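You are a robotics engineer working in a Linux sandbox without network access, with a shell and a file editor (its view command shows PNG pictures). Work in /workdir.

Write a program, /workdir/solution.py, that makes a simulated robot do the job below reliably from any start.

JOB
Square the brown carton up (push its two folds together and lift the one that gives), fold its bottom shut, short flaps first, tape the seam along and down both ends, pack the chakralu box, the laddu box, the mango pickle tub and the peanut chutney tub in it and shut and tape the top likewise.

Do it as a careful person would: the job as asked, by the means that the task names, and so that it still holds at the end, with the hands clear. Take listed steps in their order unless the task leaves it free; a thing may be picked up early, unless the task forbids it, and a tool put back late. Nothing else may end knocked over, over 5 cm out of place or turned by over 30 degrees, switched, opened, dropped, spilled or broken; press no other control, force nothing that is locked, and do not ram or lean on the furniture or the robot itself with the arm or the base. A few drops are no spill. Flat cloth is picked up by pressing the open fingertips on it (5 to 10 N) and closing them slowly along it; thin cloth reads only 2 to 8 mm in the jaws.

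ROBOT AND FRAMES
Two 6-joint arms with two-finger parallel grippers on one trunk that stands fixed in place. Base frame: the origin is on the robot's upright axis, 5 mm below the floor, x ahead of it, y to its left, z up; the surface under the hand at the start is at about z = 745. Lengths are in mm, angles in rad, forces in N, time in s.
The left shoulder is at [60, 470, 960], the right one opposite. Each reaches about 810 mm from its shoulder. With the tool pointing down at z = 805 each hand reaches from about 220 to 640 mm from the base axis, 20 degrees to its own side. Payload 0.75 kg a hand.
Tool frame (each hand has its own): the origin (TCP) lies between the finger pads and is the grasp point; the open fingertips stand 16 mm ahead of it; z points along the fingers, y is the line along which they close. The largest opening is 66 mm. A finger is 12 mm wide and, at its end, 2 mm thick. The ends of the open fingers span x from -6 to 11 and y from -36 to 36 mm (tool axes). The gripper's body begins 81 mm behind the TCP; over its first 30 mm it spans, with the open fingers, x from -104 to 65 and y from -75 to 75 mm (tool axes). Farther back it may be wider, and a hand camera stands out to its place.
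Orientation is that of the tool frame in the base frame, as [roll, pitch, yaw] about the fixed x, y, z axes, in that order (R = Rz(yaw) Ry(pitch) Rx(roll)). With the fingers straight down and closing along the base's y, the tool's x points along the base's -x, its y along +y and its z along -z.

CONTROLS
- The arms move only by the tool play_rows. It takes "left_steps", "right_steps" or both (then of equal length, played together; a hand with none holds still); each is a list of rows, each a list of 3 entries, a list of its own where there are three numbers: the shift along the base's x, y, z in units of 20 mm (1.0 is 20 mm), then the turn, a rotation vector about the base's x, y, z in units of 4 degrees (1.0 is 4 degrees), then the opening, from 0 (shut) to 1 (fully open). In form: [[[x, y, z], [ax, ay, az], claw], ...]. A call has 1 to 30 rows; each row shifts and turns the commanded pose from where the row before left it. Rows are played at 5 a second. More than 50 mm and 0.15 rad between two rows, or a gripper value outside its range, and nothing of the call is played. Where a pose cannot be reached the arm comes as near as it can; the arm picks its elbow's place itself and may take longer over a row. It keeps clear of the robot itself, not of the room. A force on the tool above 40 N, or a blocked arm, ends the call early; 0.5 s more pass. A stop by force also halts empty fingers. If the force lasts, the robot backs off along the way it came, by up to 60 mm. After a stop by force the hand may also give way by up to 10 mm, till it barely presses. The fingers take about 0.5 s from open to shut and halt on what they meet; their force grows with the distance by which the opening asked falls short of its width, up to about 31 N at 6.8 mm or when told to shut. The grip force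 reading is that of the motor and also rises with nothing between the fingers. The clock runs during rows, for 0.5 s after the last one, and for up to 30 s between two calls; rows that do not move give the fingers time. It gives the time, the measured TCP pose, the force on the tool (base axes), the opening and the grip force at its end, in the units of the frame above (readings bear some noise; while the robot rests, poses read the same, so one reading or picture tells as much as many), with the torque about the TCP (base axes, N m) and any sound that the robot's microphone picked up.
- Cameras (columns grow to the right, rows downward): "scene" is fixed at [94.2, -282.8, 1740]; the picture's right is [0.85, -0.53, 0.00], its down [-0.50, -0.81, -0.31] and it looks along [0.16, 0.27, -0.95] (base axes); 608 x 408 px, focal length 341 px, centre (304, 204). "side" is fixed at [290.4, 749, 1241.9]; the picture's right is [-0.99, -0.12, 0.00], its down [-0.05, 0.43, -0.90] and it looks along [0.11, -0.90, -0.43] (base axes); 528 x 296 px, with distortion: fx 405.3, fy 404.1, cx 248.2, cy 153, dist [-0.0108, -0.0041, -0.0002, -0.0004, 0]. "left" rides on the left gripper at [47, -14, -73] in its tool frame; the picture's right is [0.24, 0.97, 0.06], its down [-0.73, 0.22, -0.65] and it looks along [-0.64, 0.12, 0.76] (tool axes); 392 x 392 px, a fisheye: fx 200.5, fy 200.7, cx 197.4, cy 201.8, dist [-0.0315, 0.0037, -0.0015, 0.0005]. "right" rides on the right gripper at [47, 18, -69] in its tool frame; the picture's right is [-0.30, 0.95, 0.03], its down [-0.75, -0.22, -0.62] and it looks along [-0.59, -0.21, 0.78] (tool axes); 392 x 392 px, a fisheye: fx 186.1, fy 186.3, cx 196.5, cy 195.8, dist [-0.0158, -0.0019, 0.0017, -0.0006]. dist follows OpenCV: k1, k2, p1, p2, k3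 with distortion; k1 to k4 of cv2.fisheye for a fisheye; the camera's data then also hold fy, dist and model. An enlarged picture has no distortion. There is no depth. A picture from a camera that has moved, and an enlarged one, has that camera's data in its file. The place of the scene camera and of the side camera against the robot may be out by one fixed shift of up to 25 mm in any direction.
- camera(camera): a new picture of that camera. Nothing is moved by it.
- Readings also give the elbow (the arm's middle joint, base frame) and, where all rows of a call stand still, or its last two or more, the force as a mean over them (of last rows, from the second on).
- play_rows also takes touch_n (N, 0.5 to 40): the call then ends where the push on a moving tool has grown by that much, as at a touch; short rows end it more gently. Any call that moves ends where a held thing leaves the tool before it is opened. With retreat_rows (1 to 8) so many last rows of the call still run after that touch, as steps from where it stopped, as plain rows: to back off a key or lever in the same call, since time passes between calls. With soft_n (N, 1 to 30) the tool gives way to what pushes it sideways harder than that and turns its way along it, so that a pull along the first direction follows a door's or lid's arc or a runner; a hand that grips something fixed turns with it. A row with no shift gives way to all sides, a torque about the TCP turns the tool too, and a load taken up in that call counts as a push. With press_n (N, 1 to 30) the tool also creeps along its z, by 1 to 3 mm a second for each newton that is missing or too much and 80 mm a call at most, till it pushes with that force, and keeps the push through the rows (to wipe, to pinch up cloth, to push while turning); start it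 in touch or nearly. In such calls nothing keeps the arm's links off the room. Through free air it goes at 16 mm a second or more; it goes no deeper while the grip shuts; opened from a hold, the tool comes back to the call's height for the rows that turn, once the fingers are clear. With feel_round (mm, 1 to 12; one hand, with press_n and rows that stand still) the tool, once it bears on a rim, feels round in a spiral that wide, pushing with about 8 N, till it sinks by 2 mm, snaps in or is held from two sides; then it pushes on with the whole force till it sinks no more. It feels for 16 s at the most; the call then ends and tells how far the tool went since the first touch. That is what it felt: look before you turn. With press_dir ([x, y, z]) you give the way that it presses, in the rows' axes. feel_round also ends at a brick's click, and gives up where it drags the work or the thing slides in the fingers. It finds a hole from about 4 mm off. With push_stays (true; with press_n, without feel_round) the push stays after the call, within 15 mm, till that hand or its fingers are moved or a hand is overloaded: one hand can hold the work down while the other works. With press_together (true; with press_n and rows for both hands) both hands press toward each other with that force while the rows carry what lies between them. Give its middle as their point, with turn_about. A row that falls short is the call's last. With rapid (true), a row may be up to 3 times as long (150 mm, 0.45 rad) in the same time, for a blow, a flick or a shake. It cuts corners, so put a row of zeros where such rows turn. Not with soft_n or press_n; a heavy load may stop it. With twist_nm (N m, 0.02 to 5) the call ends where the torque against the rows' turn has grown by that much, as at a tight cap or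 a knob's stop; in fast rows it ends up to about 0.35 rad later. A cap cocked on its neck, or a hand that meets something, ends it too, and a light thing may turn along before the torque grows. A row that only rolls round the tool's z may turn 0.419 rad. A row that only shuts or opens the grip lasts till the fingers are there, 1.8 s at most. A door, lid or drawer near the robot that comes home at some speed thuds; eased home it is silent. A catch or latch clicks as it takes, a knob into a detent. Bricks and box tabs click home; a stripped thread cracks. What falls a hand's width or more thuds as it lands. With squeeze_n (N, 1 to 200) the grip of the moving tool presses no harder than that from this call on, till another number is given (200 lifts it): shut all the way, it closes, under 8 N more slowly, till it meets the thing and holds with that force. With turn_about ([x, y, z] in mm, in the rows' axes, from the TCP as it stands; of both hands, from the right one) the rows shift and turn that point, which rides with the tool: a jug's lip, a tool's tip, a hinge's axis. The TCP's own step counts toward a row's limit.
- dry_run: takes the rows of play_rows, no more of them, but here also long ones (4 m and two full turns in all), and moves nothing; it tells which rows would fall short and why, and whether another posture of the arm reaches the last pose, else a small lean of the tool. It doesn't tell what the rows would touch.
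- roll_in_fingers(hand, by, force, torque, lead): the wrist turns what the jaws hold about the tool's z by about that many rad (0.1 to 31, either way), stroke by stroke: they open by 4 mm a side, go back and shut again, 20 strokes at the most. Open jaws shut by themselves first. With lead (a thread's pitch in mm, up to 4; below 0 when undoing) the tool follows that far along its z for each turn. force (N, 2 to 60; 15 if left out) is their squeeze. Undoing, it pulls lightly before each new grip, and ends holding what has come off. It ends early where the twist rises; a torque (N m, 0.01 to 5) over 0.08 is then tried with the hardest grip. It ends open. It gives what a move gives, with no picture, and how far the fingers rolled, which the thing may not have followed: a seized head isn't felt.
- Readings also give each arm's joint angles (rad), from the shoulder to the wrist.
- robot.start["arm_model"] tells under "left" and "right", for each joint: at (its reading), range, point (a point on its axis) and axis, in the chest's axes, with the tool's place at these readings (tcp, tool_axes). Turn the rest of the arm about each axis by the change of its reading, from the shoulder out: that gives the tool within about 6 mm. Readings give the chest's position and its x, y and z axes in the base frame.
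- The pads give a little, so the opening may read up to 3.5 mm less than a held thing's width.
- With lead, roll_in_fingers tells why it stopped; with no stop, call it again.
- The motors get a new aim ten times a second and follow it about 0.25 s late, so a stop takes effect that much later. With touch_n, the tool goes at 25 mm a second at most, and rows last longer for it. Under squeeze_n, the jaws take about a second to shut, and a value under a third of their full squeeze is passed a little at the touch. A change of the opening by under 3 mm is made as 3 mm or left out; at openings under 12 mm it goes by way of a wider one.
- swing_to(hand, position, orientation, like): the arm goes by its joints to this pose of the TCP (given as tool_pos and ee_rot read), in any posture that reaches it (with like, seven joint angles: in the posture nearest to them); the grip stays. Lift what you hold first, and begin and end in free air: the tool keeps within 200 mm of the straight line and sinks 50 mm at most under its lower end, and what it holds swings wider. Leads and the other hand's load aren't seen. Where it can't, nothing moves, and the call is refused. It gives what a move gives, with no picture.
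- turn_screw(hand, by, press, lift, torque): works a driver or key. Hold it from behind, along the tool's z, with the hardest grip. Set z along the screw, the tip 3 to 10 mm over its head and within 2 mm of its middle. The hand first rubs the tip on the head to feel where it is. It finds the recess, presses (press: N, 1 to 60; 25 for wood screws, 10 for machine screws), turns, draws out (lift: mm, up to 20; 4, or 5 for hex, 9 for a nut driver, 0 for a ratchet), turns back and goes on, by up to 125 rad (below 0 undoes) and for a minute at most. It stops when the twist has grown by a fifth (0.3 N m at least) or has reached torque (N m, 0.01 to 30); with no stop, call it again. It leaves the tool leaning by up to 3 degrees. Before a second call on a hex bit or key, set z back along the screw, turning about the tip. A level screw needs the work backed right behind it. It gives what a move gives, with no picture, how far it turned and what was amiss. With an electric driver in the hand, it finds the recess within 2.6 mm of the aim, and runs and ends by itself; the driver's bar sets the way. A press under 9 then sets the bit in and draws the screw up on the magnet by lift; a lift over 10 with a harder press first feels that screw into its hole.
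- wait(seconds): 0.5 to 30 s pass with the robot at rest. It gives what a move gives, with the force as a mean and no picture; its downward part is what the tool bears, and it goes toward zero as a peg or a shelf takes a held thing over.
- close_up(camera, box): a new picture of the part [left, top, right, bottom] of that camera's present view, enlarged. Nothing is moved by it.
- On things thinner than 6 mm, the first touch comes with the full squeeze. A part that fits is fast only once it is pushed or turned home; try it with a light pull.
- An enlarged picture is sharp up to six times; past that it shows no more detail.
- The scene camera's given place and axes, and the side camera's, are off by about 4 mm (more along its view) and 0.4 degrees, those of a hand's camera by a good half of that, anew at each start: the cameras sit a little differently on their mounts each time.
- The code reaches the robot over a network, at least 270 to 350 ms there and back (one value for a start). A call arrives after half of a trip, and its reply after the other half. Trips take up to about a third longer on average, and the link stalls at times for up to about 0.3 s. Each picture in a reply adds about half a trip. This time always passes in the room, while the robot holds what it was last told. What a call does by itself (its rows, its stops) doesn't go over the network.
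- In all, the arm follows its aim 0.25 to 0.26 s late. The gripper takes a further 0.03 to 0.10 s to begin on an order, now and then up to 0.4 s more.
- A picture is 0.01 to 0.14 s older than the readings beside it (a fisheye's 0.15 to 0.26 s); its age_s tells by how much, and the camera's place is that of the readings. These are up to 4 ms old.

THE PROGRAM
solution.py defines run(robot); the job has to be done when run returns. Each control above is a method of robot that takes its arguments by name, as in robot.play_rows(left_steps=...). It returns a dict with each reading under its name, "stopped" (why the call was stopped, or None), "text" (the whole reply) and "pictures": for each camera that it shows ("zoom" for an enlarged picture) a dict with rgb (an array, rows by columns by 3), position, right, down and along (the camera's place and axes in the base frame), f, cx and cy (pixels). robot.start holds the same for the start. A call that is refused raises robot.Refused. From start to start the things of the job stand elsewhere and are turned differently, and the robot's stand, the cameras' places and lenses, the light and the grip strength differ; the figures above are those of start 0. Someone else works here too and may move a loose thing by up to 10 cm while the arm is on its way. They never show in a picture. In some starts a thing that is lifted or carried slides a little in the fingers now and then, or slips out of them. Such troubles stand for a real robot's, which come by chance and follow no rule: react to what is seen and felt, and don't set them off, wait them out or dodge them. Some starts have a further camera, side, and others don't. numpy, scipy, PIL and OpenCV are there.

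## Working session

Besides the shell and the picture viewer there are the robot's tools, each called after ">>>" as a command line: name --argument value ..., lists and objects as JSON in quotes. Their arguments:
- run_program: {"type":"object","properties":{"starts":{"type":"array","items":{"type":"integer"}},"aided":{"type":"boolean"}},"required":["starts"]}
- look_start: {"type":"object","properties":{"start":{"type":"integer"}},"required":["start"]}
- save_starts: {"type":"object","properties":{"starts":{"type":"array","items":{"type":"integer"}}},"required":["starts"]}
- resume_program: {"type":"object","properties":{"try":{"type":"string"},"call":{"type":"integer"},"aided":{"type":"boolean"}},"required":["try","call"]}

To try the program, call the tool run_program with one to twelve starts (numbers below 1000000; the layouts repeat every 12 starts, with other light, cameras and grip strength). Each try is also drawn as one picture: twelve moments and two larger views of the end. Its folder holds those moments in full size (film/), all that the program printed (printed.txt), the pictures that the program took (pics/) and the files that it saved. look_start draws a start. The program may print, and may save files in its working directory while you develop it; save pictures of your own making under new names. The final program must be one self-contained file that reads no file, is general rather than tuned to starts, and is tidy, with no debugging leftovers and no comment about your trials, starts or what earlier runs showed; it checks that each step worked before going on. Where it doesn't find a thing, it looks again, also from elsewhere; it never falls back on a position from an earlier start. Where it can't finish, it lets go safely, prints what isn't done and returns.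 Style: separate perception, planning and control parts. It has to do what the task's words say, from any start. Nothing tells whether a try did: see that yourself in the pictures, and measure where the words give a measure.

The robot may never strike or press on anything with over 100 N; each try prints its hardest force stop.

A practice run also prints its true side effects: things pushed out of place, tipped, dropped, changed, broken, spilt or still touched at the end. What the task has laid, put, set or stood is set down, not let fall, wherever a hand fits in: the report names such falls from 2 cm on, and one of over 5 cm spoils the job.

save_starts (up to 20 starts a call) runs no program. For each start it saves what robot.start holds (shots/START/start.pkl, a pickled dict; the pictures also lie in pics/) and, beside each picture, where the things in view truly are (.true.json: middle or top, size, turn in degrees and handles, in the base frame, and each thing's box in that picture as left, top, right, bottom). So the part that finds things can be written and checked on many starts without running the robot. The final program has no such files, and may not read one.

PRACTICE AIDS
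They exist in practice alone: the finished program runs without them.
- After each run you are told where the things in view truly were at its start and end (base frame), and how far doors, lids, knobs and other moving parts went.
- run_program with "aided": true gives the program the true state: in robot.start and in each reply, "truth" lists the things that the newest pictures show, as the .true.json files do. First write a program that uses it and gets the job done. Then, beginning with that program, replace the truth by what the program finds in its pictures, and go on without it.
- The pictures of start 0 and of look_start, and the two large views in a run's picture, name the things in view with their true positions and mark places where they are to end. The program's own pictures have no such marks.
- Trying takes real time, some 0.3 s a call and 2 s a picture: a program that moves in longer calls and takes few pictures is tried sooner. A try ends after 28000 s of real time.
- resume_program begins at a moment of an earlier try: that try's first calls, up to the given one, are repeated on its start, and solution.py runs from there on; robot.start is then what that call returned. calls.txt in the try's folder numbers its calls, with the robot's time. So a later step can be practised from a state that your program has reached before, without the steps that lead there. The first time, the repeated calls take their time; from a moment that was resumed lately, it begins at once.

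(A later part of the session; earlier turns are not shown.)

```bash
cd /workdir && cat s/a_geo.py s/b_models.py
```

```text
"""Squares up a carton, shuts and tapes its bottom, packs four goods in it, and shuts and tapes its top.

The parts, in order: geometry, models, perception, planning, control, and the job that ties them together.
Lengths are in mm and forces in N. Angles are in degrees, but for those of the joints.
"""
import collections
import copy
import itertools
import math

import cv2
import numpy as np
from scipy.optimize import least_squares
from scipy.spatial.transform import Rotation


class Failed(Exception):
    """A step could not be done as planned."""


# ====================================================================== geometry

X, Y, UP = np.eye(3)


def vec(*values):
    return np.array(values, float)


def unit(v):
    v = np.asarray(v, float)
    return v / np.maximum(np.linalg.norm(v, axis=-1, keepdims=True), 1e-12)


def sin(angle):
    return math.sin(math.radians(angle))


def cos(angle):
    return math.cos(math.radians(angle))


def wrap(angle, period=360):
    return (angle + period / 2) % period - period / 2


def from_rotvec(w):
    return cv2.Rodrigues(np.asarray(w, float))[0]


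def rotvec(axes):
    return Rotation.from_matrix(axes).as_rotvec()


def rot(axis, angle):
    return from_rotvec(unit(axis) * math.radians(angle))


def tool_axes(pointing, closing):
    z = unit(pointing)
    y = unit(np.asarray(closing, float) - z * np.dot(z, closing))
    return np.column_stack([np.cross(y, z), y, z])


class Frame:
    """A place with three axes."""

    def __init__(self, origin, axes):
        self.origin, self.axes = np.asarray(origin, float), np.asarray(axes, float)

    @property
    def yaw(self):
        return math.degrees(math.atan2(self.axes[1, 0], self.axes[0, 0]))

    def point(self, local):
        return self.origin + np.asarray(local, float) @ self.axes.T

    def local(self, point):
        return (point - self.origin) @ self.axes

    def but(self, **changes):
        """A copy that differs in these attributes."""
        other = copy.copy(self)
        other.__dict__.update(changes)
        return other

    def moved(self, shift, turn=0.0):
        return self.but(origin=self.origin + shift, axes=rot(UP, turn) @ self.axes)

    def near(self, other, distance, turn):
        return math.dist(self.origin[:2], other.origin[:2]) <= distance and abs(wrap(self.yaw - other.yaw)) <= turn

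    def towards(self, other, strides):
        """The frames after each of so many strides on the straight way to the other one, with that one's attributes."""
        shift, turn = (other.origin - self.origin) / strides, rotvec(other.axes @ self.axes.T) / strides
        return [other.but(origin=self.origin + shift * k, axes=from_rotvec(turn * k) @ self.axes) for k in range(1, strides + 1)]

    def strides(self, other, distance, turn):
        """How many strides of at most this distance and turn lead to the other frame."""
        angle = math.degrees(math.acos(np.clip((np.sum(self.axes * other.axes) - 1) / 2, -1, 1)))
        return max(1, math.ceil(max(math.dist(self.origin, other.origin) / distance, angle / turn) - 0.01))

    def outer(self, frame):
        """A frame that is given in this one, told from outside."""
        return frame.but(origin=self.point(frame.origin), axes=self.axes @ frame.axes)

    def inner(self, frame):
        """An outside frame, told in this one."""
        return frame.but(origin=self.local(frame.origin), axes=self.axes.T @ frame.axes)


BASE = Frame(np.zeros(3), np.eye(3))


class Boxes:
    """A solid made of boxes, each given by its centre, axes and half sizes."""

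    def __init__(self, boxes):
        self.centres, self.axes, self.halves = (np.array(column, float) for column in zip(*boxes))

    def __iter__(self):
        return zip(self.centres, self.axes, self.halves)

    def placed(self, frame):
        return Boxes(zip(frame.point(self.centres), frame.axes @ self.axes, self.halves))

    def lowest(self):
        return (self.centres[:, 2] - (np.abs(self.axes[:, 2]) * self.halves).sum(1)).min()

    def turned_in(self, vectors):
        """The vectors in the axes of each box."""
        return (vectors @ self.axes.transpose(1, 0, 2).reshape(3, -1)).reshape(vectors.shape[:-1] + self.halves.shape)

    def distance(self, points):
        """Signed distance from each point to the solid."""
        d = np.abs(self.turned_in(points) - np.einsum('bi,bij->bj', self.centres, self.axes)) - self.halves
        return (np.linalg.norm(np.maximum(d, 0), axis=-1) + np.minimum(d.max(-1), 0)).min(-1)

    def hit(self, origin, rays):
        """The multiple of each ray at which it first meets the solid; infinite where it misses."""
        start = np.einsum('bi,bij->bj', origin - self.centres, self.axes)
        rays = self.turned_in(rays) + 1e-12
        a, b = (-self.halves - start) / rays, (self.halves - start) / rays
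        near, far = np.minimum(a, b).max(-1), np.maximum(a, b).min(-1)
        return np.where((near <= far) & (far > 0), near, np.inf).min(-1)

    def marks(self, step):
        """Marks along all edges: rows of the box's number, the edge's axis and the place in half sizes."""
        marks = []
        for number, half in enumerate(self.halves):
            for axis in range(3):
                count = int(2 * half[axis] / step + 0.25)
                marks += [(number, axis, *corner[:axis], (2 * k + 1) / count - 1, *corner[axis:])
                          for k in range(count) for corner in itertools.product((-1, 1), repeat=2)]
        return np.array(marks)

    def at(self, marks):
        """The places of the marks."""
        number = marks[:, 0].astype(int)
        return self.centres[number] + np.einsum('nij,nj->ni', self.axes[number], marks[:, 2:] * self.halves[number])


def block(centre, half, yaw=0.0):
    return [(centre, rot(UP, yaw), half)]


def cylinder(centre, radius, half_height, count=8):
    """An upright cylinder as boxes that cross at its axis."""
    half = radius * 0.993, radius * math.tan(math.pi / 2 / count), half_height
    return [(centre, rot(UP, 180 * k / count), half) for k in range(count)]
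# ======================================================================== models

LENGTH, WIDTH, CARD, FLAP, SLOT = 220.0, 150.0, 3.6, 76.0, 3.0
LONG_HINGE, SHORT_HINGE = 50.5, 46.5
END, SIDE = LENGTH / 2 + CARD, WIDTH / 2 + CARD
NEAR, RIGHT, FAR, LEFT = range(4)
OPENING, TABLE = 66.0, 745.0


class Pose(Frame):
    """A place of a tool with the opening of its jaws, from 0 to 1. Its push is a point of the tool and a force that acts there."""
    TIP = vec(2.5, 0, 16)

    def __init__(self, origin, axes, grip):
        super().__init__(origin, axes)
        self.grip, self.push = grip, None


class Thing(Frame):
    """Something on the table. Its shape is the part that has its colour; its grain is the size of that part's details.
    A search has to try turns of it in steps, over its period."""
    colour, grain, step, period, spread = None, 5.0, 5, 360, (6, 6, 4)

    def shape(self):
        raise NotImplementedError

    def solid(self):
        return self.shape()

    def rested(self, table):
        return self.moved(UP * (table - self.solid().lowest()))

    def rim(self):
        """Points along its edges."""
        solid = self.solid()
        return solid.at(solid.marks(20))

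    def turnings(self, span):
        count = round(min(span, self.period / 2) / self.step)
        return [self.moved(0, k * self.step) for k in range(-count, count + 1)]

    def varied(self, values):
        """The thing as a fit may change it, by as many values as its spread has."""
        return self.moved((*values[:2], 0), values[2])


class Carton(Thing):
    """Four walls with a flap at each end of each. Its x runs along the long walls, its z towards flaps[0].
    The skew is the angle between the walls; a flap's angle is 0 in line with its wall and 90 when shut."""
    colour, grain, step, period, spread = 'brown', 6.0, 4, 180, (8, 8, 3, 1.5)

    def __init__(self, origin, axes, skew):
        super().__init__(origin, axes)
        self.skew, self.flaps = skew, np.zeros((2, 4))

    def shape(self):
        a, b = LENGTH * X, WIDTH * vec(cos(self.skew), sin(self.skew), 0)
        walls, flaps = [], ([], [])
        for k, (middle, edge) in enumerate(((-b, a), (a, b), (b, -a), (-a, -b))):
            size, hinge = (WIDTH, SHORT_HINGE) if k % 2 else (LENGTH, LONG_HINGE)
            along = edge / size
            out = vec(along[1], -along[0], 0)
            middle = (middle + out * CARD) / 2
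            walls.append((middle, np.array([along, UP, out]).T, (size / 2, hinge, CARD / 2)))
            for end, up in enumerate((UP, -UP)):
                s, c = sin(self.flaps[end, k]), cos(self.flaps[end, k])
                axes = np.array([along, up * c - out * s, up * s + out * c]).T
                flaps[end].append((middle + hinge * up + axes[:, 1] * FLAP / 2, axes, (size / 2 - SLOT, FLAP / 2, CARD / 2)))
        return Boxes(flaps[0] + walls + flaps[1]).placed(self)

    @property
    def roll(self):
        """The turn about its length: 0 with flaps[0] on top, 90 with them towards the robot."""
        return round(math.degrees(math.atan2(self.axes[2, 1], self.axes[2, 2])))

    def varied(self, values):
        return super().varied(values).but(skew=self.skew + values[3]).rested(self.solid().lowest())

    def flipped(self):
        """The same carton, told from its other end."""
        return self.but(axes=self.axes @ rot(X, 180), skew=180 - self.skew, flaps=self.flaps[::-1][:, [FAR, RIGHT, NEAR, LEFT]])

    def folded(self, which, angles):
        flaps = self.flaps.copy()
        flaps[0, which] = angles
        return self.but(flaps=flaps)


class Good(Thing):
    """A box, whose x runs along its length, or a tub, which is known by its coloured lid."""
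    MASS, WEIGHT, SQUEEZE = vec(0, 0, 0), 1.2, 10
    step, spread = 9, (5, 5, 5, 0.02)

    def __init__(self, colour, size):
        super().__init__(np.zeros(3), np.eye(3))
        self.colour, self.size, self.is_tub = colour, vec(*size), size[0] == size[1]
        self.grain, self.period = (3.0, 0) if self.is_tub else (4.0, 180)

    @property
    def thickness(self):
        return self.size[1]

    def shape(self):
        if self.is_tub:
            return Boxes(cylinder(UP * (self.size[2] / 2 - 5), self.size[0] / 2, 5)).placed(self)
        return self.solid()

    def solid(self):
        half = self.size / 2
        return Boxes(cylinder(np.zeros(3), half[0], half[2], 4) if self.is_tub else block(np.zeros(3), half)).placed(self)

    def balls(self):
        return np.array([(*self.point(X * end * (self.size[0] - self.size[1]) / 2), 34) for end in (-1, 1)])

    def varied(self, values):
        x, y, turn, growth = values
        return self.moved((x, y, growth * self.size[2] / 2), 0 if self.is_tub else turn).but(size=self.size * (1 + growth))


GOODS = {'chakralu box': Good('red', (86, 55.5, 38.5)), 'laddu box': Good('blue', (81, 53, 36.5)),
         'mango pickle tub': Good('green', (54.5, 54.5, 39)), 'peanut chutney tub': Good('yellow', (54.5, 54.5, 39))}
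LOOSE = ['tape gun', *GOODS]


class Gun(Thing):
    """The tape gun. Its x points to its nose, its z up as it lies."""
    colour, thickness = 'warm', 21.0
    ROLLER, ROLL, MASS = vec(141.5, -50.5, 2), vec(36, 10, 1), vec(20, 0, -3)
    ROLLER_RADIUS, WEIGHT, SQUEEZE = 12.0, 2.5, 200
    HANDLE = block((-88, -17, 0), (64, 9.8, 14))

    def shape(self):
        return Boxes(self.HANDLE + cylinder(self.ROLL, 53.6, 25, 12)).placed(self)

    def solid(self):
        return Boxes(self.HANDLE + cylinder(self.ROLL, 54, 29, 4) + block((118, -36, 0), (42, 18, 29), -32)).placed(self)

    def balls(self):
        handle = [(x, -17, 0, 19) for x in (-140, -115, -90, -65, -40)]
        roll = [(*(self.ROLL + rot(UP, a) @ X * 28), 33) for a in range(0, 360, 60)]
        nose = [(x, y, z, r) for x, y, r in ((141.5, -50.5, 13), (122, -38, 16), (100, -26, 20)) for z in (-16, 0, 16)]
        balls = np.array(handle + roll + nose)
        return np.column_stack([self.point(balls[:, :3]), balls[:, 3]])

    def rested(self, table):
        rims = (self.ROLLER, self.ROLLER_RADIUS, 29), (self.ROLL, 54, 26)
        feet = [(x + r * cos(a), y + r * sin(a), -z) for (x, y, _), r, z in rims for a in range(0, 360, 20)]
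        return self.moved(UP * (table - self.point(feet)[:, 2].min()))


class Leaflet(Thing):
    """The leaflet that leans behind the work. Its origin is the middle of its lower edge."""
    colour, grain, step, period = 'white', 7.0, 3, 54

    def shape(self):
        axes = rot(X, 57)
        return Boxes([(axes @ vec(0, 148.5, 1), axes, (210, 148.5, 1))]).placed(self)


class Arm:
    """The kinematics of one arm, whose joints and base may stand a little off what is read."""
    UPPER, CRANK, FORE, HAND = 305.9, 0.1965, 300.0, 200.0
    LOW = vec(-3.054, -1.815, 0.035, -3.054, -1.832, -3.054)
    HIGH = vec(3.054, 1.221, 3.106, 3.054, 2.199, 3.054)

    def __init__(self, side, offsets=(0,) * 6, shift=(0, 0, 0), tilt=(0, 0)):
        self.side, self.offsets = side, np.radians(offsets)
        self.shoulder, self.base = vec(60, 470 * side, 959.8) + shift, from_rotvec(np.radians([*tilt, 0]))
        self.signs = vec(-side, 1, 1, -side, 1, -side)

    @staticmethod
    def turns(axis, angles):
        """Rotations about y (axis 1) or z (axis 2), as many as there are angles."""
        i, j = (axis + 1) % 3, (axis + 2) % 3
        turns = np.zeros(np.shape(angles) + (3, 3))
        turns[..., axis, axis] = 1
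        turns[..., i, i] = turns[..., j, j] = np.cos(angles)
        turns[..., j, i] = np.sin(angles)
        turns[..., i, j] = -turns[..., j, i]
        return turns

    def links(self, q):
        """For one posture or many: the elbow's, wrist's and tool's places, and the axes after joints 1, 4 and 6."""
        a = ((q + self.offsets) * self.signs).T
        waist = self.base @ self.turns(2, a[0])
        elbow = self.shoulder + (waist @ self.turns(1, a[1] + self.CRANK))[..., 2] * self.UPPER
        fore = waist @ self.turns(1, a[1] + a[2]) @ self.turns(2, a[3])
        wrist = elbow + fore[..., 2] * self.FORE
        tool = fore @ self.turns(1, a[4]) @ self.turns(2, a[5])
        return elbow, wrist, wrist + tool[..., 2] * self.HAND, waist, fore, tool

    def tool(self, q):
        return Frame(*self.links(q)[2::3])

    def torques(self, q, point, force):
        """The torque (N m) about each joint of a force that acts at a point."""
        elbow, wrist, _, waist, fore, tool = self.links(q)
        pivots = np.array([self.shoulder, self.shoulder, elbow, wrist, wrist, wrist])
        axes = np.array([waist[:, 2], waist[:, 1], waist[:, 1], fore[:, 2], fore[:, 1], tool[:, 2]])
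        return (np.cross(point - pivots, force / 1000) * axes).sum(1) * self.signs

    def own_torques(self, q):
        """The torque (N m) of the arm's own weight about each joint."""
        elbow, wrist, _, _, _, tool = self.links(q)
        masses = (7.85, (self.shoulder + 2 * elbow) / 3, 2), (6.87, (elbow + wrist) / 2, 3), (8.83, wrist + tool @ vec(-12, 0, 90), 6)
        return sum(self.torques(q, centre, -UP * weight) * (np.arange(6) < joints) for weight, centre, joints in masses)

    def postures(self, tool):
        """The joint angles that put the tool there, with the wrist bent either way."""
        w = (tool.origin - tool.axes[:, 2] * self.HAND - self.shoulder) @ self.base
        c = (w @ w - self.UPPER ** 2 - self.FORE ** 2) / (2 * self.UPPER * self.FORE)
        if abs(c) > 1:
            return []
        bend = math.acos(c)
        lean = math.atan2(math.hypot(w[0], w[1]), w[2]) - math.atan2(self.FORE * math.sin(bend), self.UPPER + self.FORE * c)
        first = math.atan2(w[1], w[0]), lean - self.CRANK, bend + self.CRANK
        m = (self.base @ self.turns(2, first[0]) @ self.turns(1, lean + bend)).T @ tool.axes
        tilt = math.acos(min(1.0, max(-1.0, m[2, 2])))
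        wrists = [(math.atan2(s * m[1, 2], s * m[0, 2]), s * tilt, math.atan2(s * m[2, 1], -s * m[2, 0])) for s in (1, -1)]
        return [vec(*first, *wrist) * self.signs - self.offsets for wrist in wrists]

    def posture(self, tool, near):
        """Of the postures, the one that is next to the given one; None if the tool cannot get there."""
        return min((near + wrap(q - near, 2 * math.pi) for q in self.postures(tool)), key=lambda q: np.abs(q - near).sum(), default=None)

    def margin(self, q):
        return min((q - self.LOW).min(), (self.HIGH - q).min())

    def balls(self, q, width, cargo=()):
        """The arm and what it carries as balls: postures x balls x (place, radius)."""
        fingers = ((12, 0, 5, 1.5, 3.5), (3, -3, 8, 3.5, 5), (-10, -6, 10, 6.5, 7), (-26, -9, 12, 10, 10.5), (-46, -14, 16, 14, 14.5), (-66, -14, 16, 14, 14.5))
        hand = [(x, side * (width / 2 + y), z, r) for z, *xs, y, r in fingers for x in xs for side in (-1, 1)]
        hand += [(x, y, -87, 16) for x in (-14, 14) for y in (-61, -37, -12, 12, 37, 61)]
        hand += [(x, y, z, 17) for x, z in ((-97, -112), (-76, -121)) for y in (-8, 8)]
        hand += [(50, -16 * self.side, -77, 16), (-48, 0, -125, 18), (0, 0, -120, 33), (0, 0, -155, 35), (0, 0, -195, 35)]
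        elbow, wrist = self.links(np.atleast_2d(q))[:2]
        arm = [wrist + (elbow - wrist) * t for t in np.linspace(0.12, 1, 7)] + [elbow + (self.shoulder - elbow) * t for t in (0.2, 0.4)]
        return np.concatenate([self.carried(q, np.array(hand + list(cargo))), np.insert(np.stack(arm, 1), 3, 40.0, axis=2)], 1)

    def carried(self, q, balls):
        """Where balls that are told in the tool's frame are in each of the postures."""
        place, axes = self.links(np.atleast_2d(q))[2::3]
        return np.insert(place[:, None] + balls[:, :3] @ axes.transpose(0, 2, 1), 3, balls[:, 3], axis=2)
```

```bash
cd /workdir && cat s/c_vision.py s/d_eyes.py
```

```text
# ==================================================================== perception

class View(Frame):
    """A picture, with its camera's place and lens, and with what is known to stand in its way."""
    HUES = {'brown': (30, 26, 0.2), 'warm': (14, 30, 0.44), 'red': (2, 20, 0.35), 'blue': (222, 30, 0.25),
            'green': (135, 45, 0.25), 'yellow': (49, 14, 0.42)}

    def __init__(self, picture, grey=1.0):
        left, _, right = np.linalg.svd(np.column_stack([picture['right'], picture['down'], picture['along']]))
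        super().__init__(picture['position'], left @ right)
        self.rgb = np.float32(picture['rgb'] / grey)
        self.size = vec(*self.rgb.shape[1::-1])
        self.focal, self.centre = vec(picture['f'], picture.get('fy', picture['f'])), vec(picture['cx'], picture['cy'])
        self.fisheye = np.r_[picture['dist'][::-1], 1.0] if picture.get('model') == 'fisheye' else None
        self.balls, self.screens, self.maps = np.zeros((0, 4)), [], {}

    def project(self, points):
        d = self.local(points)
        if self.fisheye is None:
            return d[..., :2] / np.maximum(d[..., 2:], 1e-3) * self.focal + self.centre
        angle = np.arctan2(np.hypot(d[..., :1], d[..., 1:2]), d[..., 2:])
        return unit(d[..., :2]) * angle * np.polyval(self.fisheye, angle ** 2) * self.focal + self.centre

    @staticmethod
    def sample(image, pixels):
        """The image's values at rows of pixels."""
        parts = np.array_split(np.float32(pixels - 0.5), 1 + len(pixels) // 30000)
        return np.concatenate([cv2.remap(image, part, None, cv2.INTER_LINEAR, borderMode=cv2.BORDER_REPLICATE) for part in parts])

    def sees(self, points):
        """Which of the points lie in the picture with nothing before them."""
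        pixels, rays = self.project(points), points - self.origin
        seen = ((pixels > 4) & (pixels < self.size - 4)).all(-1) & (unit(rays) @ self.axes[:, 2] > 0.55)
        centres = self.balls[:, :3] - self.origin
        along = np.clip(unit(rays) @ centres.T, 0, np.linalg.norm(rays, axis=-1, keepdims=True))
        off = (centres ** 2).sum(1) - along * (2 * unit(rays) @ centres.T - along)
        seen &= (off > (self.balls[:, 3] + 4) ** 2)[:, np.linalg.norm(centres, axis=1) > self.balls[:, 3] + 10].all(-1)
        for screen in self.screens:
            seen &= screen.hit(self.origin, rays) > 1
        return seen

    def grey(self, points):
        """The colour of the table: that of the bluer part of what is seen at these points."""
        colours = self.sample(self.rgb, self.project(points[None, self.sees(points)]))[0] + 1
        warmth = colours[:, 0] / colours[:, 2]
        return np.median(colours[warmth <= np.percentile(warmth, 40)], axis=0)

    def likeness(self, colour):
        """How surely each pixel has the colour, from 0 to 1."""
        if colour not in self.maps:
            hue, saturation, value = cv2.split(cv2.cvtColor(cv2.GaussianBlur(self.rgb, (0, 0), 0.8), cv2.COLOR_RGB2HSV))
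            saturation = saturation * value / (value + 0.05)
            if colour == 'white':
                like = np.clip((value - 1.1) / 0.4, 0, 1) * np.clip((0.3 - saturation) / 0.1, 0, 1)
            else:
                middle, span, least = self.HUES[colour]
                like = np.clip((span - np.abs(wrap(hue - middle))) / 8 + 0.5, 0, 1) * np.clip((saturation - least) / 0.16 + 0.5, 0, 1)
            self.maps[colour] = cv2.morphologyEx(np.float32(like), cv2.MORPH_CLOSE, np.ones((5, 5)))
        return self.maps[colour]

    def outline(self, shape, marks):
        """Those of the marks that stand against the background, their places and the way out of the shape at each."""
        number, axis = marks[:, :2].astype(int).T
        points = shape.at(marks)
        out = unit(np.cross(points - self.origin, shape.axes[number, :, axis]))
        out *= np.sign(((points - shape.centres[number]) * out).sum(1))[:, None]
        for gap in (0.1, 3, 8):
            free = np.isinf(shape.hit(self.origin, points + out * gap - self.origin))
            marks, points, out = marks[free], points[free], out[free]
        return marks, points, out

    def edges(self, thing, marks, radius):
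        """Seeks the thing's outline within so many pixels of where it should be."""
        shape = thing.shape()
        marks, points, out = self.outline(shape, marks)
        seen = self.sees(points)
        marks, points, out = marks[seen], points[seen], out[seen]
        pixels = self.project(points)
        if not seen.any():
            return Edges(marks, pixels, pixels, 0)
        along = unit(self.project(points + shape.axes[marks[:, 0].astype(int), :, marks[:, 1].astype(int)]) - pixels)
        across = along[:, ::-1] * (-1, 1)
        across *= np.sign(((self.project(points + out) - pixels) * across).sum(1))[:, None]

        def profile(image, steps):
            line = pixels[:, None] + across[:, None] * steps[:, None]
            return sum(self.sample(image, line + k * along[:, None]) for k in (-1, 0, 1)) / 3

        steps = np.arange(-radius - 3.0, radius + 3.1)
        like = profile(self.likeness(thing.colour), steps)
        fall = sum(like[:, 3 - k:len(steps) - 3 - k] - like[:, 3 + k:len(steps) - 3 + k] for k in (1, 2, 3)) / 3
        pixels = pixels + across * steps[3 + fall.argmax(1), None]
        for _ in range(2):
            colours = profile(self.rgb, np.linspace(-3, 3, 13))
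            tint = colours - colours.mean(-1, keepdims=True)
            tint -= tint[:, -2:].mean(1, keepdims=True)
            inside = tint[:, :2].mean(1, keepdims=True)
            share = np.clip((tint * inside).sum(-1) / ((inside ** 2).sum(-1) + 1e-6), 0, 1)
            pixels = pixels + across * np.clip((share.mean(1, keepdims=True) - 0.5) * 6.5, -1, 1)
        found = fall.max(1) > 0.35
        return Edges(marks[found], pixels[found], across[found], len(found))

    def misfit(self, shape, edges):
        """How many pixels the shape's outline lies outside each edge that was found for it."""
        return ((self.project(shape.at(edges.marks)) - edges.pixels) * edges.across).sum(1)


Edges = collections.namedtuple('Edges', 'marks pixels across sought')


def search(view, guesses, reach):
    """Slides each of the guesses so far about the table, and gives the one with the most contrast along its outline."""
    like, grain = view.likeness(guesses[0].colour), guesses[0].grain
    count = int(reach / grain)
    grid = np.mgrid[-count:count + 1, -count:count + 1, :1].reshape(3, -1).T * grain
    grid = grid[np.linalg.norm(grid, axis=1) <= reach]
    for screen in view.screens:
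        grid = grid[(screen.distance(guesses[0].origin + grid) > 10) | ~grid.any(1)]
    best = -1.0, None
    for guess in guesses:
        shape = guess.shape()
        _, points, out = view.outline(shape, shape.marks(2.5 * grain))
        inside, outside = points - 0.9 * grain * out, points + 0.9 * grain * out
        shifts = grid
        for stride, keep in ((1 + len(points) // 14, 400), (1, 1)):
            within, without = (view.sample(like, view.project(shifts[:, None] + ring[::stride])) for ring in (inside, outside))
            contrast = (within * (1.2 - without)).mean(1)
            shifts = shifts[np.argsort(-contrast)[:keep]]
        if contrast.max() > best[0]:
            best = contrast.max(), guess.moved(shifts[0])
    return best[1]


def fit(build, spread, radii=(8, 4, 3)):
    """Finds the numbers for which build gives a thing and views of it that agree; spread is how large each may well be.
    Gives the numbers and, for each view, how many marks of the outline were found in their place and how many were sought."""
    spread, x = np.asarray(spread, float), np.zeros(len(spread))
    thing, views = build(x)
    marks = thing.shape().marks(thing.grain)
    for radius in radii:
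        edges = [view.edges(thing, marks, radius) for view in views]

        def misfits(values):
            trial, seen_from = build(values * spread)
            shape = trial.shape()
            return [view.misfit(shape, found) for view, found in zip(seen_from, edges)]

        def residuals(values):
            misfit = np.concatenate(misfits(values)) * 5 / radius
            return np.r_[np.sign(misfit) * np.sqrt(np.log1p(misfit ** 2)), values]

        x = least_squares(residuals, x, method='lm', ftol=1e-4, max_nfev=12 * (len(x) + 1)).x
        thing, views = build(x * spread)
    return x * spread, np.array([((np.abs(misfit) < 2).sum(), found.sought) for misfit, found in zip(misfits(x), edges)])


class Calibration:
    """How an arm and its camera truly stand against what is read: offsets of the joints, of the base and of the camera."""
    SPREAD = (0.4, 0.5, 0.5, 1.5, 1.5, 3.5) + (3, 3, 3, 0.25, 0.25) + (3, 3, 3, 0.25, 0.25, 0.25)

    def __init__(self, side, mount, values=(0,) * len(SPREAD)):
        self.mount, self.lens = mount, nudged(mount, values[11:])
        self.arm = Arm(side, values[:6], values[6:9], values[9:11])

    def camera(self, joints):
        return self.arm.tool(joints).outer(self.lens)


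def nudged(frame, values):
    """The frame, shifted by the first three of the values and turned by the others."""
    return frame.but(origin=frame.origin + values[:3], axes=from_rotvec(np.radians(values[3:])) @ frame.axes)


def seen_from(view, camera):
    """A hand's view, with the camera and the fingers before it put elsewhere."""
    balls = np.column_stack([camera.point(view.local(view.balls[:, :3])), view.balls[:, 3]])
    return view.but(origin=camera.origin, axes=camera.axes, balls=balls)


def calibrate(carton, scene, shots):
    """From views of the flat carton: its place, the scene camera's offsets and each arm's calibration.
    The shots are a list of (joint readings, view) for each calibration that is to be made."""
    spreads = [[15, 15, 15, 3], [15] * 3 + [0.4] * 3] + [Calibration.SPREAD] * len(shots)

    def unpack(x):
        place, offsets, *values = np.split(x, np.cumsum([len(spread) for spread in spreads[:-1]]))
        return carton.moved(place[:3], place[3]), offsets, [Calibration(old.arm.side, old.mount, own) for old, own in zip(shots, values)]

    def build(x):
        thing, offsets, arms = unpack(x)
        return thing, [nudged(scene, offsets)] + [seen_from(view, arm.camera(joints))
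                                                  for arm, own in zip(arms, shots.values()) for joints, view in own]

    x, counts = fit(build, np.concatenate(spreads), radii=(35, 22, 12, 6, 3))
    return unpack(x), counts
class Eyes:
    """Takes pictures, and keeps the room's things where these show them."""
    SURE = 0.55
    TILES = [vec(x, y, TABLE) for x in (330, 640) for y in (-400, 0, 400)]

    def __init__(self, robot, room):
        self.robot, self.room, self.offsets = robot, room, np.zeros(6)
        views = {camera: View(picture) for camera, picture in robot.start['pictures'].items() if camera != 'side'}
        table = np.array([(x, y, TABLE) for x in range(320, 640, 15) for y in range(-500, 450, 15)])
        self.scene, self.greys = views['scene'], {camera: view.grey(table) for camera, view in views.items()}

    def arms(self):
        return np.vstack([hand.arm.balls(hand.joints, hand.width)[0] for hand in self.room.hands])

    def overhead(self, points, margin):
        """An enlarged view of the scene camera that takes in the points and so many mm round them."""
        scene = nudged(self.scene, self.offsets)
        pixels, margins = scene.project(points), margin * scene.focal / scene.local(points)[:, 2:]
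        low = np.clip((pixels - margins).min(0), 0, scene.size - 40)
        box = np.r_[low, np.clip((pixels + margins).max(0), low + 40, scene.size)].round().astype(int).tolist()
        view = View(self.robot.close_up(camera='scene', box=box)['pictures']['zoom'], self.greys['scene'])
        return nudged(view, self.offsets).but(balls=self.arms())

    def around(self, things, margin=20):
        return self.overhead(np.vstack([thing.rim() for thing in things]), margin)

    def from_hand(self, hand):
        view, camera = View(self.robot.camera(camera=hand.name)['pictures'][hand.name], self.greys[hand.name]), hand.calibration.camera(hand.joints)
        return view.but(origin=camera.origin, axes=camera.axes, balls=self.arms())

    def screened(self, view, name):
        return view.but(screens=list(self.room.solids(name, 'table').values()))

    def locate(self, name, tries, reach, span):
        """Seeks a thing so far from, and so much turned against, the guess of each (view, guess). Tells whether it was found."""
        best, surest = None, self.SURE
        for view, guess in tries:
            view = self.screened(view, name)
            guess = search(view, guess.turnings(span), reach)
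            values, ((found, sought),) = fit(lambda values: (guess.varied(values), [view]), guess.spread)
            if found / (sought + 10) > surest:
                best, surest = guess.varied(values), found / (sought + 10)
        if best:
            self.room.things[name] = best
        return best is not None

    def find(self, name, *guesses):
        """Looks for a thing where it is guessed to be, then farther round."""
        for reach, span in ((40, 12), (150, 180)):
            view = self.around(guesses, reach + 15)
            if self.locate(name, [(view, guess) for guess in guesses], reach, span):
                return True
        return False

    def scan(self, name, guesses, tiles):
        """Looks for a thing in each (middle, view) of the tiles."""
        tries = [(view, guess.moved((middle - guess.origin) * (1, 1, 0))) for middle, view in tiles for guess in guesses]
        return self.locate(name, tries, 260, 180)

    def tiles(self):
        return [(middle, self.overhead(middle[None], 300)) for middle in self.TILES]

    def moved_things(self):
        """The names of the things that no longer seem to be where they were."""
        view, names = self.around([thing for thing in self.room.things.values() if not isinstance(thing, Leaflet)]), []
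        for name, thing in self.room.things.items():
            edges = self.screened(view, name).edges(thing, thing.shape().marks(thing.grain), 2)
            if len(edges.marks) < 0.6 * (edges.sought - 12):
                names.append(name)
        return names

    def flap_angles(self, *flaps):
        """For each of these flaps of the carton, the angle at which its free edges show best."""
        carton, angles = self.room.things['carton'], range(-12, 101, 2)
        view = self.around([carton], 40)
        light = np.log(cv2.GaussianBlur(view.rgb.sum(-1), (0, 0), 0.7) + 0.15)
        rough = np.clip(cv2.morphologyEx(light, cv2.MORPH_GRADIENT, np.ones((3, 3))) / 0.3, 0, 1)

        def shows(flap, angle):
            marks = [(flap, 0, u, 1, 0) for u in np.linspace(-1, 1, 31)] + [(flap, 1, u, r, 0) for u in (-1, 1) for r in np.linspace(-0.4, 0.9, 6)]
            shape = carton.folded(flap, angle).shape()
            points = shape.at(np.array(marks))
            seen = view.sees(points) & (shape.hit(view.origin, points - view.origin) > 0.991)
            return view.sample(rough, view.project(points)[None])[0, seen].sum() / (seen.sum() + 6)

        return [max(angles, key=lambda angle: shows(flap, angle)) for flap in flaps]

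    def taped(self, view, places):
        """Whether the view shows tape at all these places of the carton's middle line: it is less blue than the card beside it."""
        points = self.room.things['carton'].point(np.array(places) + np.multiply.outer((-10, 10, -45, 45), Y)[:, None])
        colours = view.sample(cv2.blur(view.rgb, (5, 5)), view.project(points)) + 1e-3
        blueness = colours[..., 2] / colours[..., 0]
        seen = view.sees(points.reshape(-1, 3)).reshape(4, -1)
        if seen[:2].any(0).mean() < 0.6 or not seen[2:].any():
            raise Failed('the tape could not be seen')
        return bool((blueness[:2][seen[:2]] < 0.75 * np.median(blueness[2:][seen[2:]])).all())

    def held_gun(self, hand):
        """The gun as it now sits in the fingers, told in the tool's frame."""
        tool, gun = hand.tool, hand.held
        views = [self.screened(view, 'tape gun') for view in (self.around([tool.outer(gun)], 40), self.from_hand(hand))]

        def seated(values):
            return nudged(BASE, values).outer(gun)

        values, counts = fit(lambda values: (tool.outer(seated(values)), views), (6, 1.5, 4, 1.5, 6, 1), radii=(24, 12, 6, 3))
        if counts[:, 0].sum() < 0.4 * counts[:, 1].sum() + 10:
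            raise Failed('the tape gun has turned in the fingers')
        return seated(values)
```

```bash
cd /workdir && cat s/e_room.py s/f_strokes.py
```

```text
# ====================================================================== planning

class Way:
    """A stroke as one hand is to make it: named phases of poses that are told in a frame, and the joints' path through them."""

    def __init__(self, hand, frame, phases):
        self.hand, self.frame, self.phases = hand, frame, phases
        self.path, self.swept, self.gap, self.ease, self.blockers = None, None, 12.0, 0.0, set()

    def poses(self, *phases):
        return [self.frame.outer(pose) for phase in phases or self.phases for pose in self.phases.get(phase, ())]

    def hemmed(self, gaps):
        """Takes note of the least gap to each thing. A loose thing that is in the way can be set aside."""
        self.blockers |= {name for name in LOOSE if gaps.get(name, 99) < 3}
        self.gap = min([self.gap] + [gap for name, gap in gaps.items() if name not in self.blockers])

    @property
    def possible(self):
        return self.gap > 0

    @property
    def merit(self):
        return min(self.gap, 60 * self.ease) + 0.3 * (self.gap + 30 * self.ease) - 7 * len(self.blockers) - 50 * (not self.possible)


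class Room:
    """What the arms have to keep clear of, and ways round it."""
    MARGIN = 14.0
    STAND = Boxes(block((0, 0, 740), (188, 700, 95)))
    SWEEP = vec(600, 600, 450, 200, 220, 120)

    def __init__(self, hands):
        self.hands, self.things = hands, {}
        self.table = TABLE + 65  # keeps the arms above the things till these and the table have been found
        self.random = np.random.default_rng(0)

    def solids(self, *without):
        solids = {'stand': self.STAND, 'table': Boxes(block((500, 0, self.table - 300), (900, 1400, 300)))}
        solids.update((name, thing.solid()) for name, thing in self.things.items())
        return {name: solid for name, solid in solids.items() if name not in without}

    @staticmethod
    def gaps(balls, solids):
        """Each solid's distance from a set of balls, or from each of many sets."""
        return {name: (solid.distance(balls[..., :3]) - balls[..., 3]).min(-1) for name, solid in solids.items()}

    def gauge(self, hand):
        """A function that tells for postures of the arm how far it is from each thing and from the other arm."""
        solids, other = self.solids(), self.hands[hand is self.hands[0]].balls()[0]

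        def gaps(postures):
            balls = hand.balls(postures)
            squares = (balls[..., :3] ** 2).sum(-1, keepdims=True) + (other[:, :3] ** 2).sum(-1) - 2 * balls[..., :3] @ other[:, :3].T
            columns = [(np.sqrt(np.abs(squares)) - other[:, 3] - balls[..., 3:]).min((1, 2)) - 8, *self.gaps(balls, solids).values()]
            if isinstance(hand.held, Gun):  # it would pivot in the fingers if the tool did not stay level
                columns.append(55 - 100 * np.abs(hand.arm.links(postures)[5][:, 2, 2]))
            return np.column_stack(columns)

        return gaps

    @staticmethod
    def paths(hand, poses):
        """Each run of the joints that takes the tool straight from pose to pose, with the jaws' openings along it."""
        stops = poses[:1] + [stop for a, b in zip(poses, poses[1:]) for stop in a.towards(b, a.strides(b, 20, 6))]
        for first in hand.arm.postures(stops[0]):
            path = [first]
            for stop in stops:
                q = hand.solve(stop, path[-1])
                if q is None or np.abs(q - path[-1]).max() > 0.45 or abs(q[4]) < 0.12:
                    break
                path.append(q)
            else:
                yield np.array(path[1:]), np.array([stop.grip for stop in stops])

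    def choose(self, hand, frame, stroke, *choices, touching=('carton',), takes=None, sweeps=np.zeros((0, 4))):
        """The best way to make a stroke. Each of the choices lists values for one of its arguments, the preferred ones first.
        The stroke may touch some things, take one of them along, or move one through the balls that it sweeps."""
        best, best_score = None, -np.inf
        solids, others = self.solids(), self.solids('table', *touching)
        for picks in sorted(itertools.product(*map(enumerate, choices)), key=lambda picks: sum(k for k, _ in picks)):
            cost = 0.4 * sum(k for k, _ in picks)
            if best_score > 15 - cost:
                break
            phases = stroke(*(value for _, value in picks))
            for path, grips in self.paths(hand, Way(hand, frame, phases).poses()):
                way, balls = Way(hand, frame, phases), hand.arm.balls(path, hand.width if hand.held else grips[0] * OPENING)
                held = way.poses('reach')[0].inner(takes) if takes else hand.held
                cargo = hand.arm.carried(path[grips == 0], held.balls()) if held else [sweeps]
                way.path, way.swept = path, np.vstack([*balls, *cargo])
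                way.ease = min(0.35, hand.arm.margin(path), np.abs(path[:, 4]).min(), path[:, 2].min() - 0.6)
                way.hemmed(self.gaps(way.swept, others))
                way.hemmed(self.gaps(balls[0], solids))
                way.hemmed({} if 'table' in touching else self.gaps(np.vstack(balls), {'table': solids['table']}))
                score = way.merit - cost - 0.3 * np.abs(path[0] - hand.aim).sum()
                if score > best_score:
                    best, best_score = way, score
        if best is None or not best.possible:
            raise Failed(f'the {hand.name} hand has no room or reach for {stroke.__name__.replace("_", " ")}')
        return best

    def route(self, hand, goal):
        """The corners of a free way through the joints' space, from the present aim to the goal."""
        gaps, ends = self.gauge(hand), np.array([hand.aim, goal])
        tight = gaps(ends)[:, None] - 1.0

        def free(a, b):
            postures = np.linspace(a, b, 2 + int(np.linalg.norm((b - a) * self.SWEEP) / 15))
            away = np.linalg.norm((postures - ends[:, None]) * self.SWEEP, axis=2, keepdims=True)
            needed = np.minimum((tight + 0.1 * away).min(0), self.MARGIN)
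            return all((gaps(postures[k::4]) >= needed[k::4]).all() for k in range(min(4, len(postures))))

        def grow(tree, target):
            branch = min(tree, key=lambda branch: np.linalg.norm((branch[-1] - target) * self.SWEEP))
            share = next((share for share in (1.0, 0.4, 0.15) if free(branch[-1], branch[-1] + (target - branch[-1]) * share)), 0)
            if share:
                tree.append(branch + [branch[-1] + (target - branch[-1]) * share])
            return share == 1.0

        def shortened(path):
            corners = path[:1]
            while len(path) > 1:
                path = path[next((k for k in range(len(path) - 1, 1, -1) if free(path[0], path[k])), 1):]
                corners.append(path[0])
            return corners

        if free(*ends):
            return [goal]
        low = np.maximum(ends.min(0) - vec(0.5, 0.8, 0.6, 0.5, 0.6, 0.4), np.r_[-2.0, -0.9, 0.5, Arm.LOW[3:] + 0.12])
        high = np.minimum(ends.max(0) + vec(0.3, 0.1, 0.6, 0.5, 0.6, 0.4), np.r_[2.0, 1.1, 2.6, Arm.HIGH[3:] - 0.12])
        trees = [[[end]] for end in ends]
        for _ in range(600):
            target = self.random.uniform(low, high)
            if all([grow(tree, target) for tree in trees]):
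                path = shortened(trees[0][-1] + trees[1][-1][-2::-1])
                for _ in range(2):
                    path = shortened([a + (b - a) * k / 4 for a, b in zip(path, path[1:]) for k in range(4)] + path[-1:])[::-1]
                return path[1:]
        raise Failed(f'there is no free way for the {hand.name} arm')

    def escape(self, hand):
        """Postures along the best straight way out, for a hand that has stopped near or on something."""
        gaps, tool, ways = self.gauge(hand), hand.goal, []
        for direction in (-tool.axes[:, 2], UP, UP - tool.axes[:, 2], X, -X, Y, -Y):
            stops = (hand.solve(tool.moved(unit(direction) * distance), hand.aim) for distance in range(10, 200, 10))
            path = [hand.aim, *itertools.takewhile(lambda q: q is not None, stops)]
            short = np.maximum(self.MARGIN - gaps(np.array(path)).min(1), 0)
            ways.append((short[:short.argmin()].sum() + 20 * short.min(), path[:short.argmin() + 1]))
        return min(ways, key=lambda way: way[0])[1]

    def viewpoints(self, hand, target, count, azimuths=range(0, 360, 45), slopes=(50, 75), distances=(240, 310)):
        """Postures, as unlike as may be, from which the hand's camera looks at the target."""
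        found = []
        for azimuth, slope, distance, roll in itertools.product(azimuths, slopes, distances, range(0, 360, 40)):
            sight = rot(UP, azimuth) @ vec(cos(slope), 0, -sin(slope))
            camera = Frame(target - sight * distance, tool_axes(sight, UP) @ rot(UP, roll))
            found += [q for q in hand.arm.postures(camera.outer(hand.calibration.mount.inner(BASE)))
                      if hand.arm.margin(q) > 0.25 and abs(q[4]) > 0.35 and abs(q[3]) < 1.9 and q[2] > 0.8]
        found = np.reshape(found, (-1, 6))
        found = found[self.gauge(hand)(found).min(1) > 25]
        picked = sorted(found, key=lambda q: np.abs(q - hand.aim).sum())[:1]
        while 0 < len(picked) < min(count, len(found)):
            picked.append(found[np.linalg.norm((found[:, None] - picked) * vec(2, 2, 2, 1, 1, 0.6), axis=2).min(1).argmax()])
        tour = picked[:1]
        while len(picked) > 1:
            tour.append(picked.pop(1 + np.abs(np.array(picked[1:]) - tour[-1]).sum(1).argmin()))
        return tour
# A stroke is a function that gives named phases of poses. The hand travels freely to the first pose, and straight from there on.

def fingertips(place, pointing, closing, grip=0.0):
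    """The pose that has the middle of the fingertips at this place."""
    axes = tool_axes(pointing, closing)
    return Pose(place - axes @ Pose.TIP, axes, grip)


def squaring(end, skew, v, drift, sign):
    """Told from the middle of the wall that lies on the table. At end 1 the fingertips push into the fold that gives and lift it,
    at end -1 they hold against the other fold. The carton is bent well past square, as it springs back."""
    def tip(u, z, lean=30):
        return fingertips((u, v, z), (-end * sin(lean), 0, -cos(lean)), (sign, 0, 0))

    def feel(u):
        return [tip(u, 12), tip(u, 0).but(push=(Pose.TIP, 4.5 * UP @ tip(u, 0).axes))]

    def stop(t):
        return tip(np.interp(t, [5, 20, 50, 80], [16, 8, 2, 0]) + np.interp(t, [30, 80], [0, drift]) - 111, 2, np.interp(t, [30, 80], [30, 37]))

    def arc(t, down=0):
        u = 111.5 + WIDTH * cos(t) - np.interp(t, [5, 20, 50, 80], [28, 16, 6, 0]) + np.interp(t, [30, 80], [0, drift])
        return tip(u, WIDTH * sin(t) + 3 - down)

    early, late = ([max(t, skew) for t in angles] for angles in (range(10, 36, 5), range(40, 86, 5)))
    if end < 0:
        return {'ready': [tip(-128, 70, 37)], 'feel': feel(-128), 'hover': [tip(-128, 18), tip(-128, 2)],
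                'level': [tip(-116, 2)], 'squeeze': [tip(-108, 2), tip(-95, 2)], 'lift': [stop(t) for t in early],
                'raise': [stop(t) for t in late], 'give way': [tip(drift - 135, 30, 37), tip(drift - 160, 100, 37)]}
    u, z = LENGTH / 2 + WIDTH * cos(skew), max(7.5, WIDTH * sin(skew - 2))
    return {'ready': [tip(274, 70)], 'feel': feel(274), 'hover': [tip(274, z + 12), tip(u + 14, z)],
            'level': [tip(u + 5, z)], 'squeeze': [tip(u - 5, z), arc(max(6, skew))], 'lift': [arc(t) for t in early],
            'raise': [arc(t) for t in late] + [arc(85, 18)], 'bend': [arc(t, np.interp(t, [95, 115], [18, 6])) for t in range(90, 126, 5)],
            'leave': [arc(t, -6) for t in range(125, 99, -5)] + [arc(100, -30)]}


def moving_carton(carton, goal, roll, lift):
    """The stages of the carton's way to the goal, on which it is lifted so far and rolled so far about its length."""
    table, lying, stages = carton.solid().lowest(), rot(UP, -carton.yaw) @ carton.axes, [carton]
    for t in np.linspace(0, 1, 3 + abs(roll) // 10):
        axes = rot(UP, carton.yaw + wrap(goal.yaw - carton.yaw) * t * t) @ rot(X, roll * t) @ lying
        stages.append(carton.but(origin=carton.origin + (goal.origin - carton.origin) * min(1.0, 2 * t), axes=axes).rested(table + lift))
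    return stages + [stages[-1].rested(table)]


def clasping(stages, end, pair, lean, away):
    """Open fingertips press on a short wall and go with the carton through the stages. They grip only when nearly head-on."""
    spot = np.clip(stages[0].axes[2] + stages[-1].axes[2], -1, 1)[1:] * (34, 27 - 18 * abs(sin(pair)))

    def pose(carton, gap):
        length, closing = carton.axes[:, 0], carton.axes @ vec(0, cos(pair), sin(pair))
        across = np.cross(closing, length)
        axes = tool_axes(across * np.clip((away * np.cross(UP, length) - lean * UP) @ across, -lean, lean) - end * length, closing)
        corner = vec(np.clip(-30 * end * axes[:, 0] @ length, -6, 6), 0, 16)
        return Pose(carton.point((end * (END + gap), *spot)) - axes @ corner, axes, 1.0)

    return {'ready': [pose(stages[0], 22)], 'press': [pose(stages[0], -10)], 'carry': [pose(stage, -10) for stage in stages[1:]],
            'leave': [pose(stages[-1], 20)]}


def beside_flap(which, angle, radius, off):
    """The distance from the carton's middle, and the height, of a point so far up a flap and so far off its outer side."""
    reach, height = (END, SHORT_HINGE) if which in (LEFT, RIGHT) else (SIDE, LONG_HINGE)
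    return reach - CARD / 2 - radius * sin(angle) + off * cos(angle), height + radius * cos(angle) + off * sin(angle)


def folding_a_short_flap(end, sign, sway):
    def pose(angle, off):
        u, z = beside_flap(RIGHT, angle, np.interp(angle, [0, 135], [38, 33]), 3.8 + off)
        lean = np.interp(angle, [0, 135], [42, 20])
        return fingertips((end * u, 0, z), (-end * sin(lean), sway, -cos(lean)), (sign, 0, 0))

    return {'ready': [pose(0, 16)], 'fold': [pose(angle, -4 * (angle > 100)) for angle in np.linspace(0, 135, 13)],
            'leave': [pose(angle, 0) for angle in (120, 105, 90, 60)] + [pose(60, 25)]}


def wedging_the_short_flaps():
    """The open fingers go down between the short flaps' edges; that holds these down, and the carton by them."""
    def pose(z, grip):
        return fingertips((0, -29, z), (0, 0.1, -1), X, grip)

    return {'ready': [pose(110, 0.9)], 'lower': [pose(60, 0.9)], 'wedge': [pose(21, 0.9)], 'leave': [pose(150, 0.4)]}


def folding_the_far_flap(sign, sway):
    def pose(angle, off=0):
        v, z = beside_flap(FAR, angle, 62, 4.8 + off)
        return fingertips((-80, v, z), (0.8, np.interp(angle, [0, 60], [-0.25, 0]) + sway, -0.6), (0, sign, 0))

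    return {'ready': [pose(0, 15)], 'fold': [pose(angle) for angle in range(0, 91, 10)] + [pose(90, -15)],
            'leave': [pose(angle) for angle in (90, 75, 60, 45)] + [pose(45, 20)]}


def folding_the_near_flap(sign):
    def pose(angle, off=0):
        v, z = beside_flap(NEAR, angle, np.interp(angle, [10, 45], [35, 62]), 6.8 + off)
        return fingertips((-50, -v, z), (0, 0.6, -0.8), (sign, 0, 0), 1.0)

    return {'ready': [pose(0, 15)], 'touch': [pose(0)], 'fold': [pose(angle) for angle in range(10, 91, 10)] + [pose(90, -15)],
            'leave': [pose(angle) for angle in (90, 75, 60, 45)] + [pose(45, 25)]}


def bracing_the_far_wall(sign, sway):
    def pose(gap):
        return fingertips((-50, SIDE + 1 + gap, 43), (0.72, sway, -0.55), (0, sign, 0))

    return {'ready': [pose(20)], 'touch': [pose(0)], 'leave': [pose(20)]}


def holding_the_flaps_down(sign):
    """First a finger presses on each long flap. Once these are taped at the other end, the hand presses beside the seam."""
    def both(z, grip):
        return fingertips((-75, 0, z), (0.85, -0.3, -0.43), (0.33 * sign, 0.94 * sign, 0), grip)

    def beside(z):
        return fingertips((-45, 52, z), (0.3, -0.68, -0.67), (0.91 * sign, 0.4 * sign, 0))

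    return {'ready': [both(120, 0.8)], 'hold': [both(80, 0.8), both(60, 0.6), both(10, 0.5)],
            'give way': [both(90, 0.5), beside(85), beside(12)], 'leave': [beside(100)]}


GUN_GRASP = Pose((-56, -17, -8), tool_axes((-0.14, 0, -1), -Y), 0.7)
GUN_TOWS = [Pose((x, -17, 0), tool_axes((lean, 0, -1), -Y), 0.7) for x, lean in ((-75, 0), (-110, 0.2), (-135, 0.5))]


def taping(gun):
    """The roller of the gun, which is told in the tool's frame, goes up the right wall, along the seam and down the left wall."""
    def pose(u, z, pitch, force_u=0.0, force_z=0.0):
        axes = rot(Y, pitch) @ rot(X, 90) @ gun.axes.T
        roller, force = gun.point(Gun.ROLLER), vec(force_u, 0, force_z) @ axes
        flex = rot(UP, -3.5e-3 * np.cross(roller, force)[2])
        return Pose(vec(u, 0, z) - axes @ roller, axes @ flex, 0.0).but(push=(roller, force))

    wall, top = END + Gun.ROLLER_RADIUS, LONG_HINGE + CARD / 2 + Gun.ROLLER_RADIUS
    return {
        'ready': [pose(wall + 30, 10, 143)],
        'right end': [pose(wall, 10, 143), pose(wall, 10, 143, 5)]
        + [pose(wall, z, pitch, 5, -1.7) for z, pitch in ((13, 145), (24, 154), (35, 162), (49, 165))],
        'first half': [pose(wall, 49, 165), pose(wall + 3, 60, 140), pose(114, top + 8, 105), pose(104, top + 3, 84)]
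        + [pose(u, top, 82, 0.7, 5) for u in (102, 85, 65, 45)],
        'second half': [pose(u, top, 80, 0.7, 5) for u in (20, -10, -40, -70, -95)] + [pose(-115, top, 80, 0.7, 4)],
        'left end': [pose(-wall - 10, 56, 78, 0, 1), pose(-wall - 8, 48, 55), pose(-wall - 2, 44, 30)]
        + [pose(-wall, z, 28, -5, 1.5) for z in (50, 38, 26, 14)],
        'cut': [pose(-wall - 5, 12, 30), pose(-wall - 20, 30, 45), pose(-wall - 20, 140, 70)]}


def lifting_the_gun(sign, turn, ahead, across):
    """Told in the gun's frame. The gun is rolled upright on the table before it is lifted, so that it does not pivot in the fingers."""
    lift = []
    for roll in range(0, 91, 10):
        axes = rot(UP, turn * roll / 90) @ rot(Y, 20 * sin(roll)) @ rot(X, sign * roll)
        gun = Gun(GUN_GRASP.origin + vec(ahead, across, 0) * roll / 90 - axes @ GUN_GRASP.origin, axes)
        lift.append(gun.rested(3 * max(0, roll - 70) - 29).outer(GUN_GRASP).but(grip=0.0))
    return {'ready': [GUN_GRASP.moved(UP * 80)], 'over': [GUN_GRASP.moved(UP * 50)], 'reach': [GUN_GRASP], 'lift': lift}


def grasp_of(good, turn):
    """Told in the good's frame. The tool leans, so that in the carton its camera passes over a long flap."""
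    return BASE.moved(0, turn).outer(Pose((0, -4 if good.is_tub else 4, good.size[2] / 2 + 3), rot(X, 26) @ tool_axes(-UP, -X), 1.0))


def grasps_of(thing):
    if isinstance(thing, Gun):
        return GUN_TOWS
    return [grasp_of(thing, turn) for turn in (range(0, 360, 30) if thing.is_tub else (90, -90))]


def picking_up(grasp):
    return {'ready': [grasp.moved(UP * 65)], 'over': [grasp.moved(UP * 24)], 'reach': [grasp], 'lift': [grasp.moved(UP * z).but(grip=0.0) for z in (0, 50)]}


def shifting(goal, lift, grasp):
    """Told in the frame of the thing that is shifted to the goal."""
    there = goal.outer(grasp)
    shut = [pose.but(grip=0.0) for pose in (grasp, grasp.moved(UP * lift), there.moved(UP * lift), there)]
    return {'ready': [grasp.moved(UP * 70)], 'over': [grasp.moved(UP * 36)], 'reach': [grasp], 'lift': shut[:2], 'carry': shut[2:],
            'leave': [there.moved(UP * 60)]}


def putting_in(good, side, column, row):
    """Boxes go to the end columns, with the fingers reaching in under the short flap; tubs go to the middle one."""
    poses, (length, width, height) = [], good.size
    for share, u, v, z in ((0, 15, 0, 190), (0, 20, 0, 150), (0.3, 34, 0.85, 95), (0.8, 54, 1, 45), (1, 65, 1, 15), (1, 66, 1, 0)):
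        axes = rot(Y, -18 * share * column if column else side * (10 * share - 14)) @ rot(UP, -90 * row)
        rest = CARD * (abs(column) - 0.5) - SHORT_HINGE + np.abs(axes[2]) @ good.size / 2
        middle = column * u, row * (min(36, WIDTH / 2 - length / 2 - 4) - 20 * (1 - v)), rest + z
        poses.append(Frame(middle, axes).outer(grasp_of(good, 90)).but(grip=0.0))
    return {'ready': poses[:1], 'lower': poses}
```

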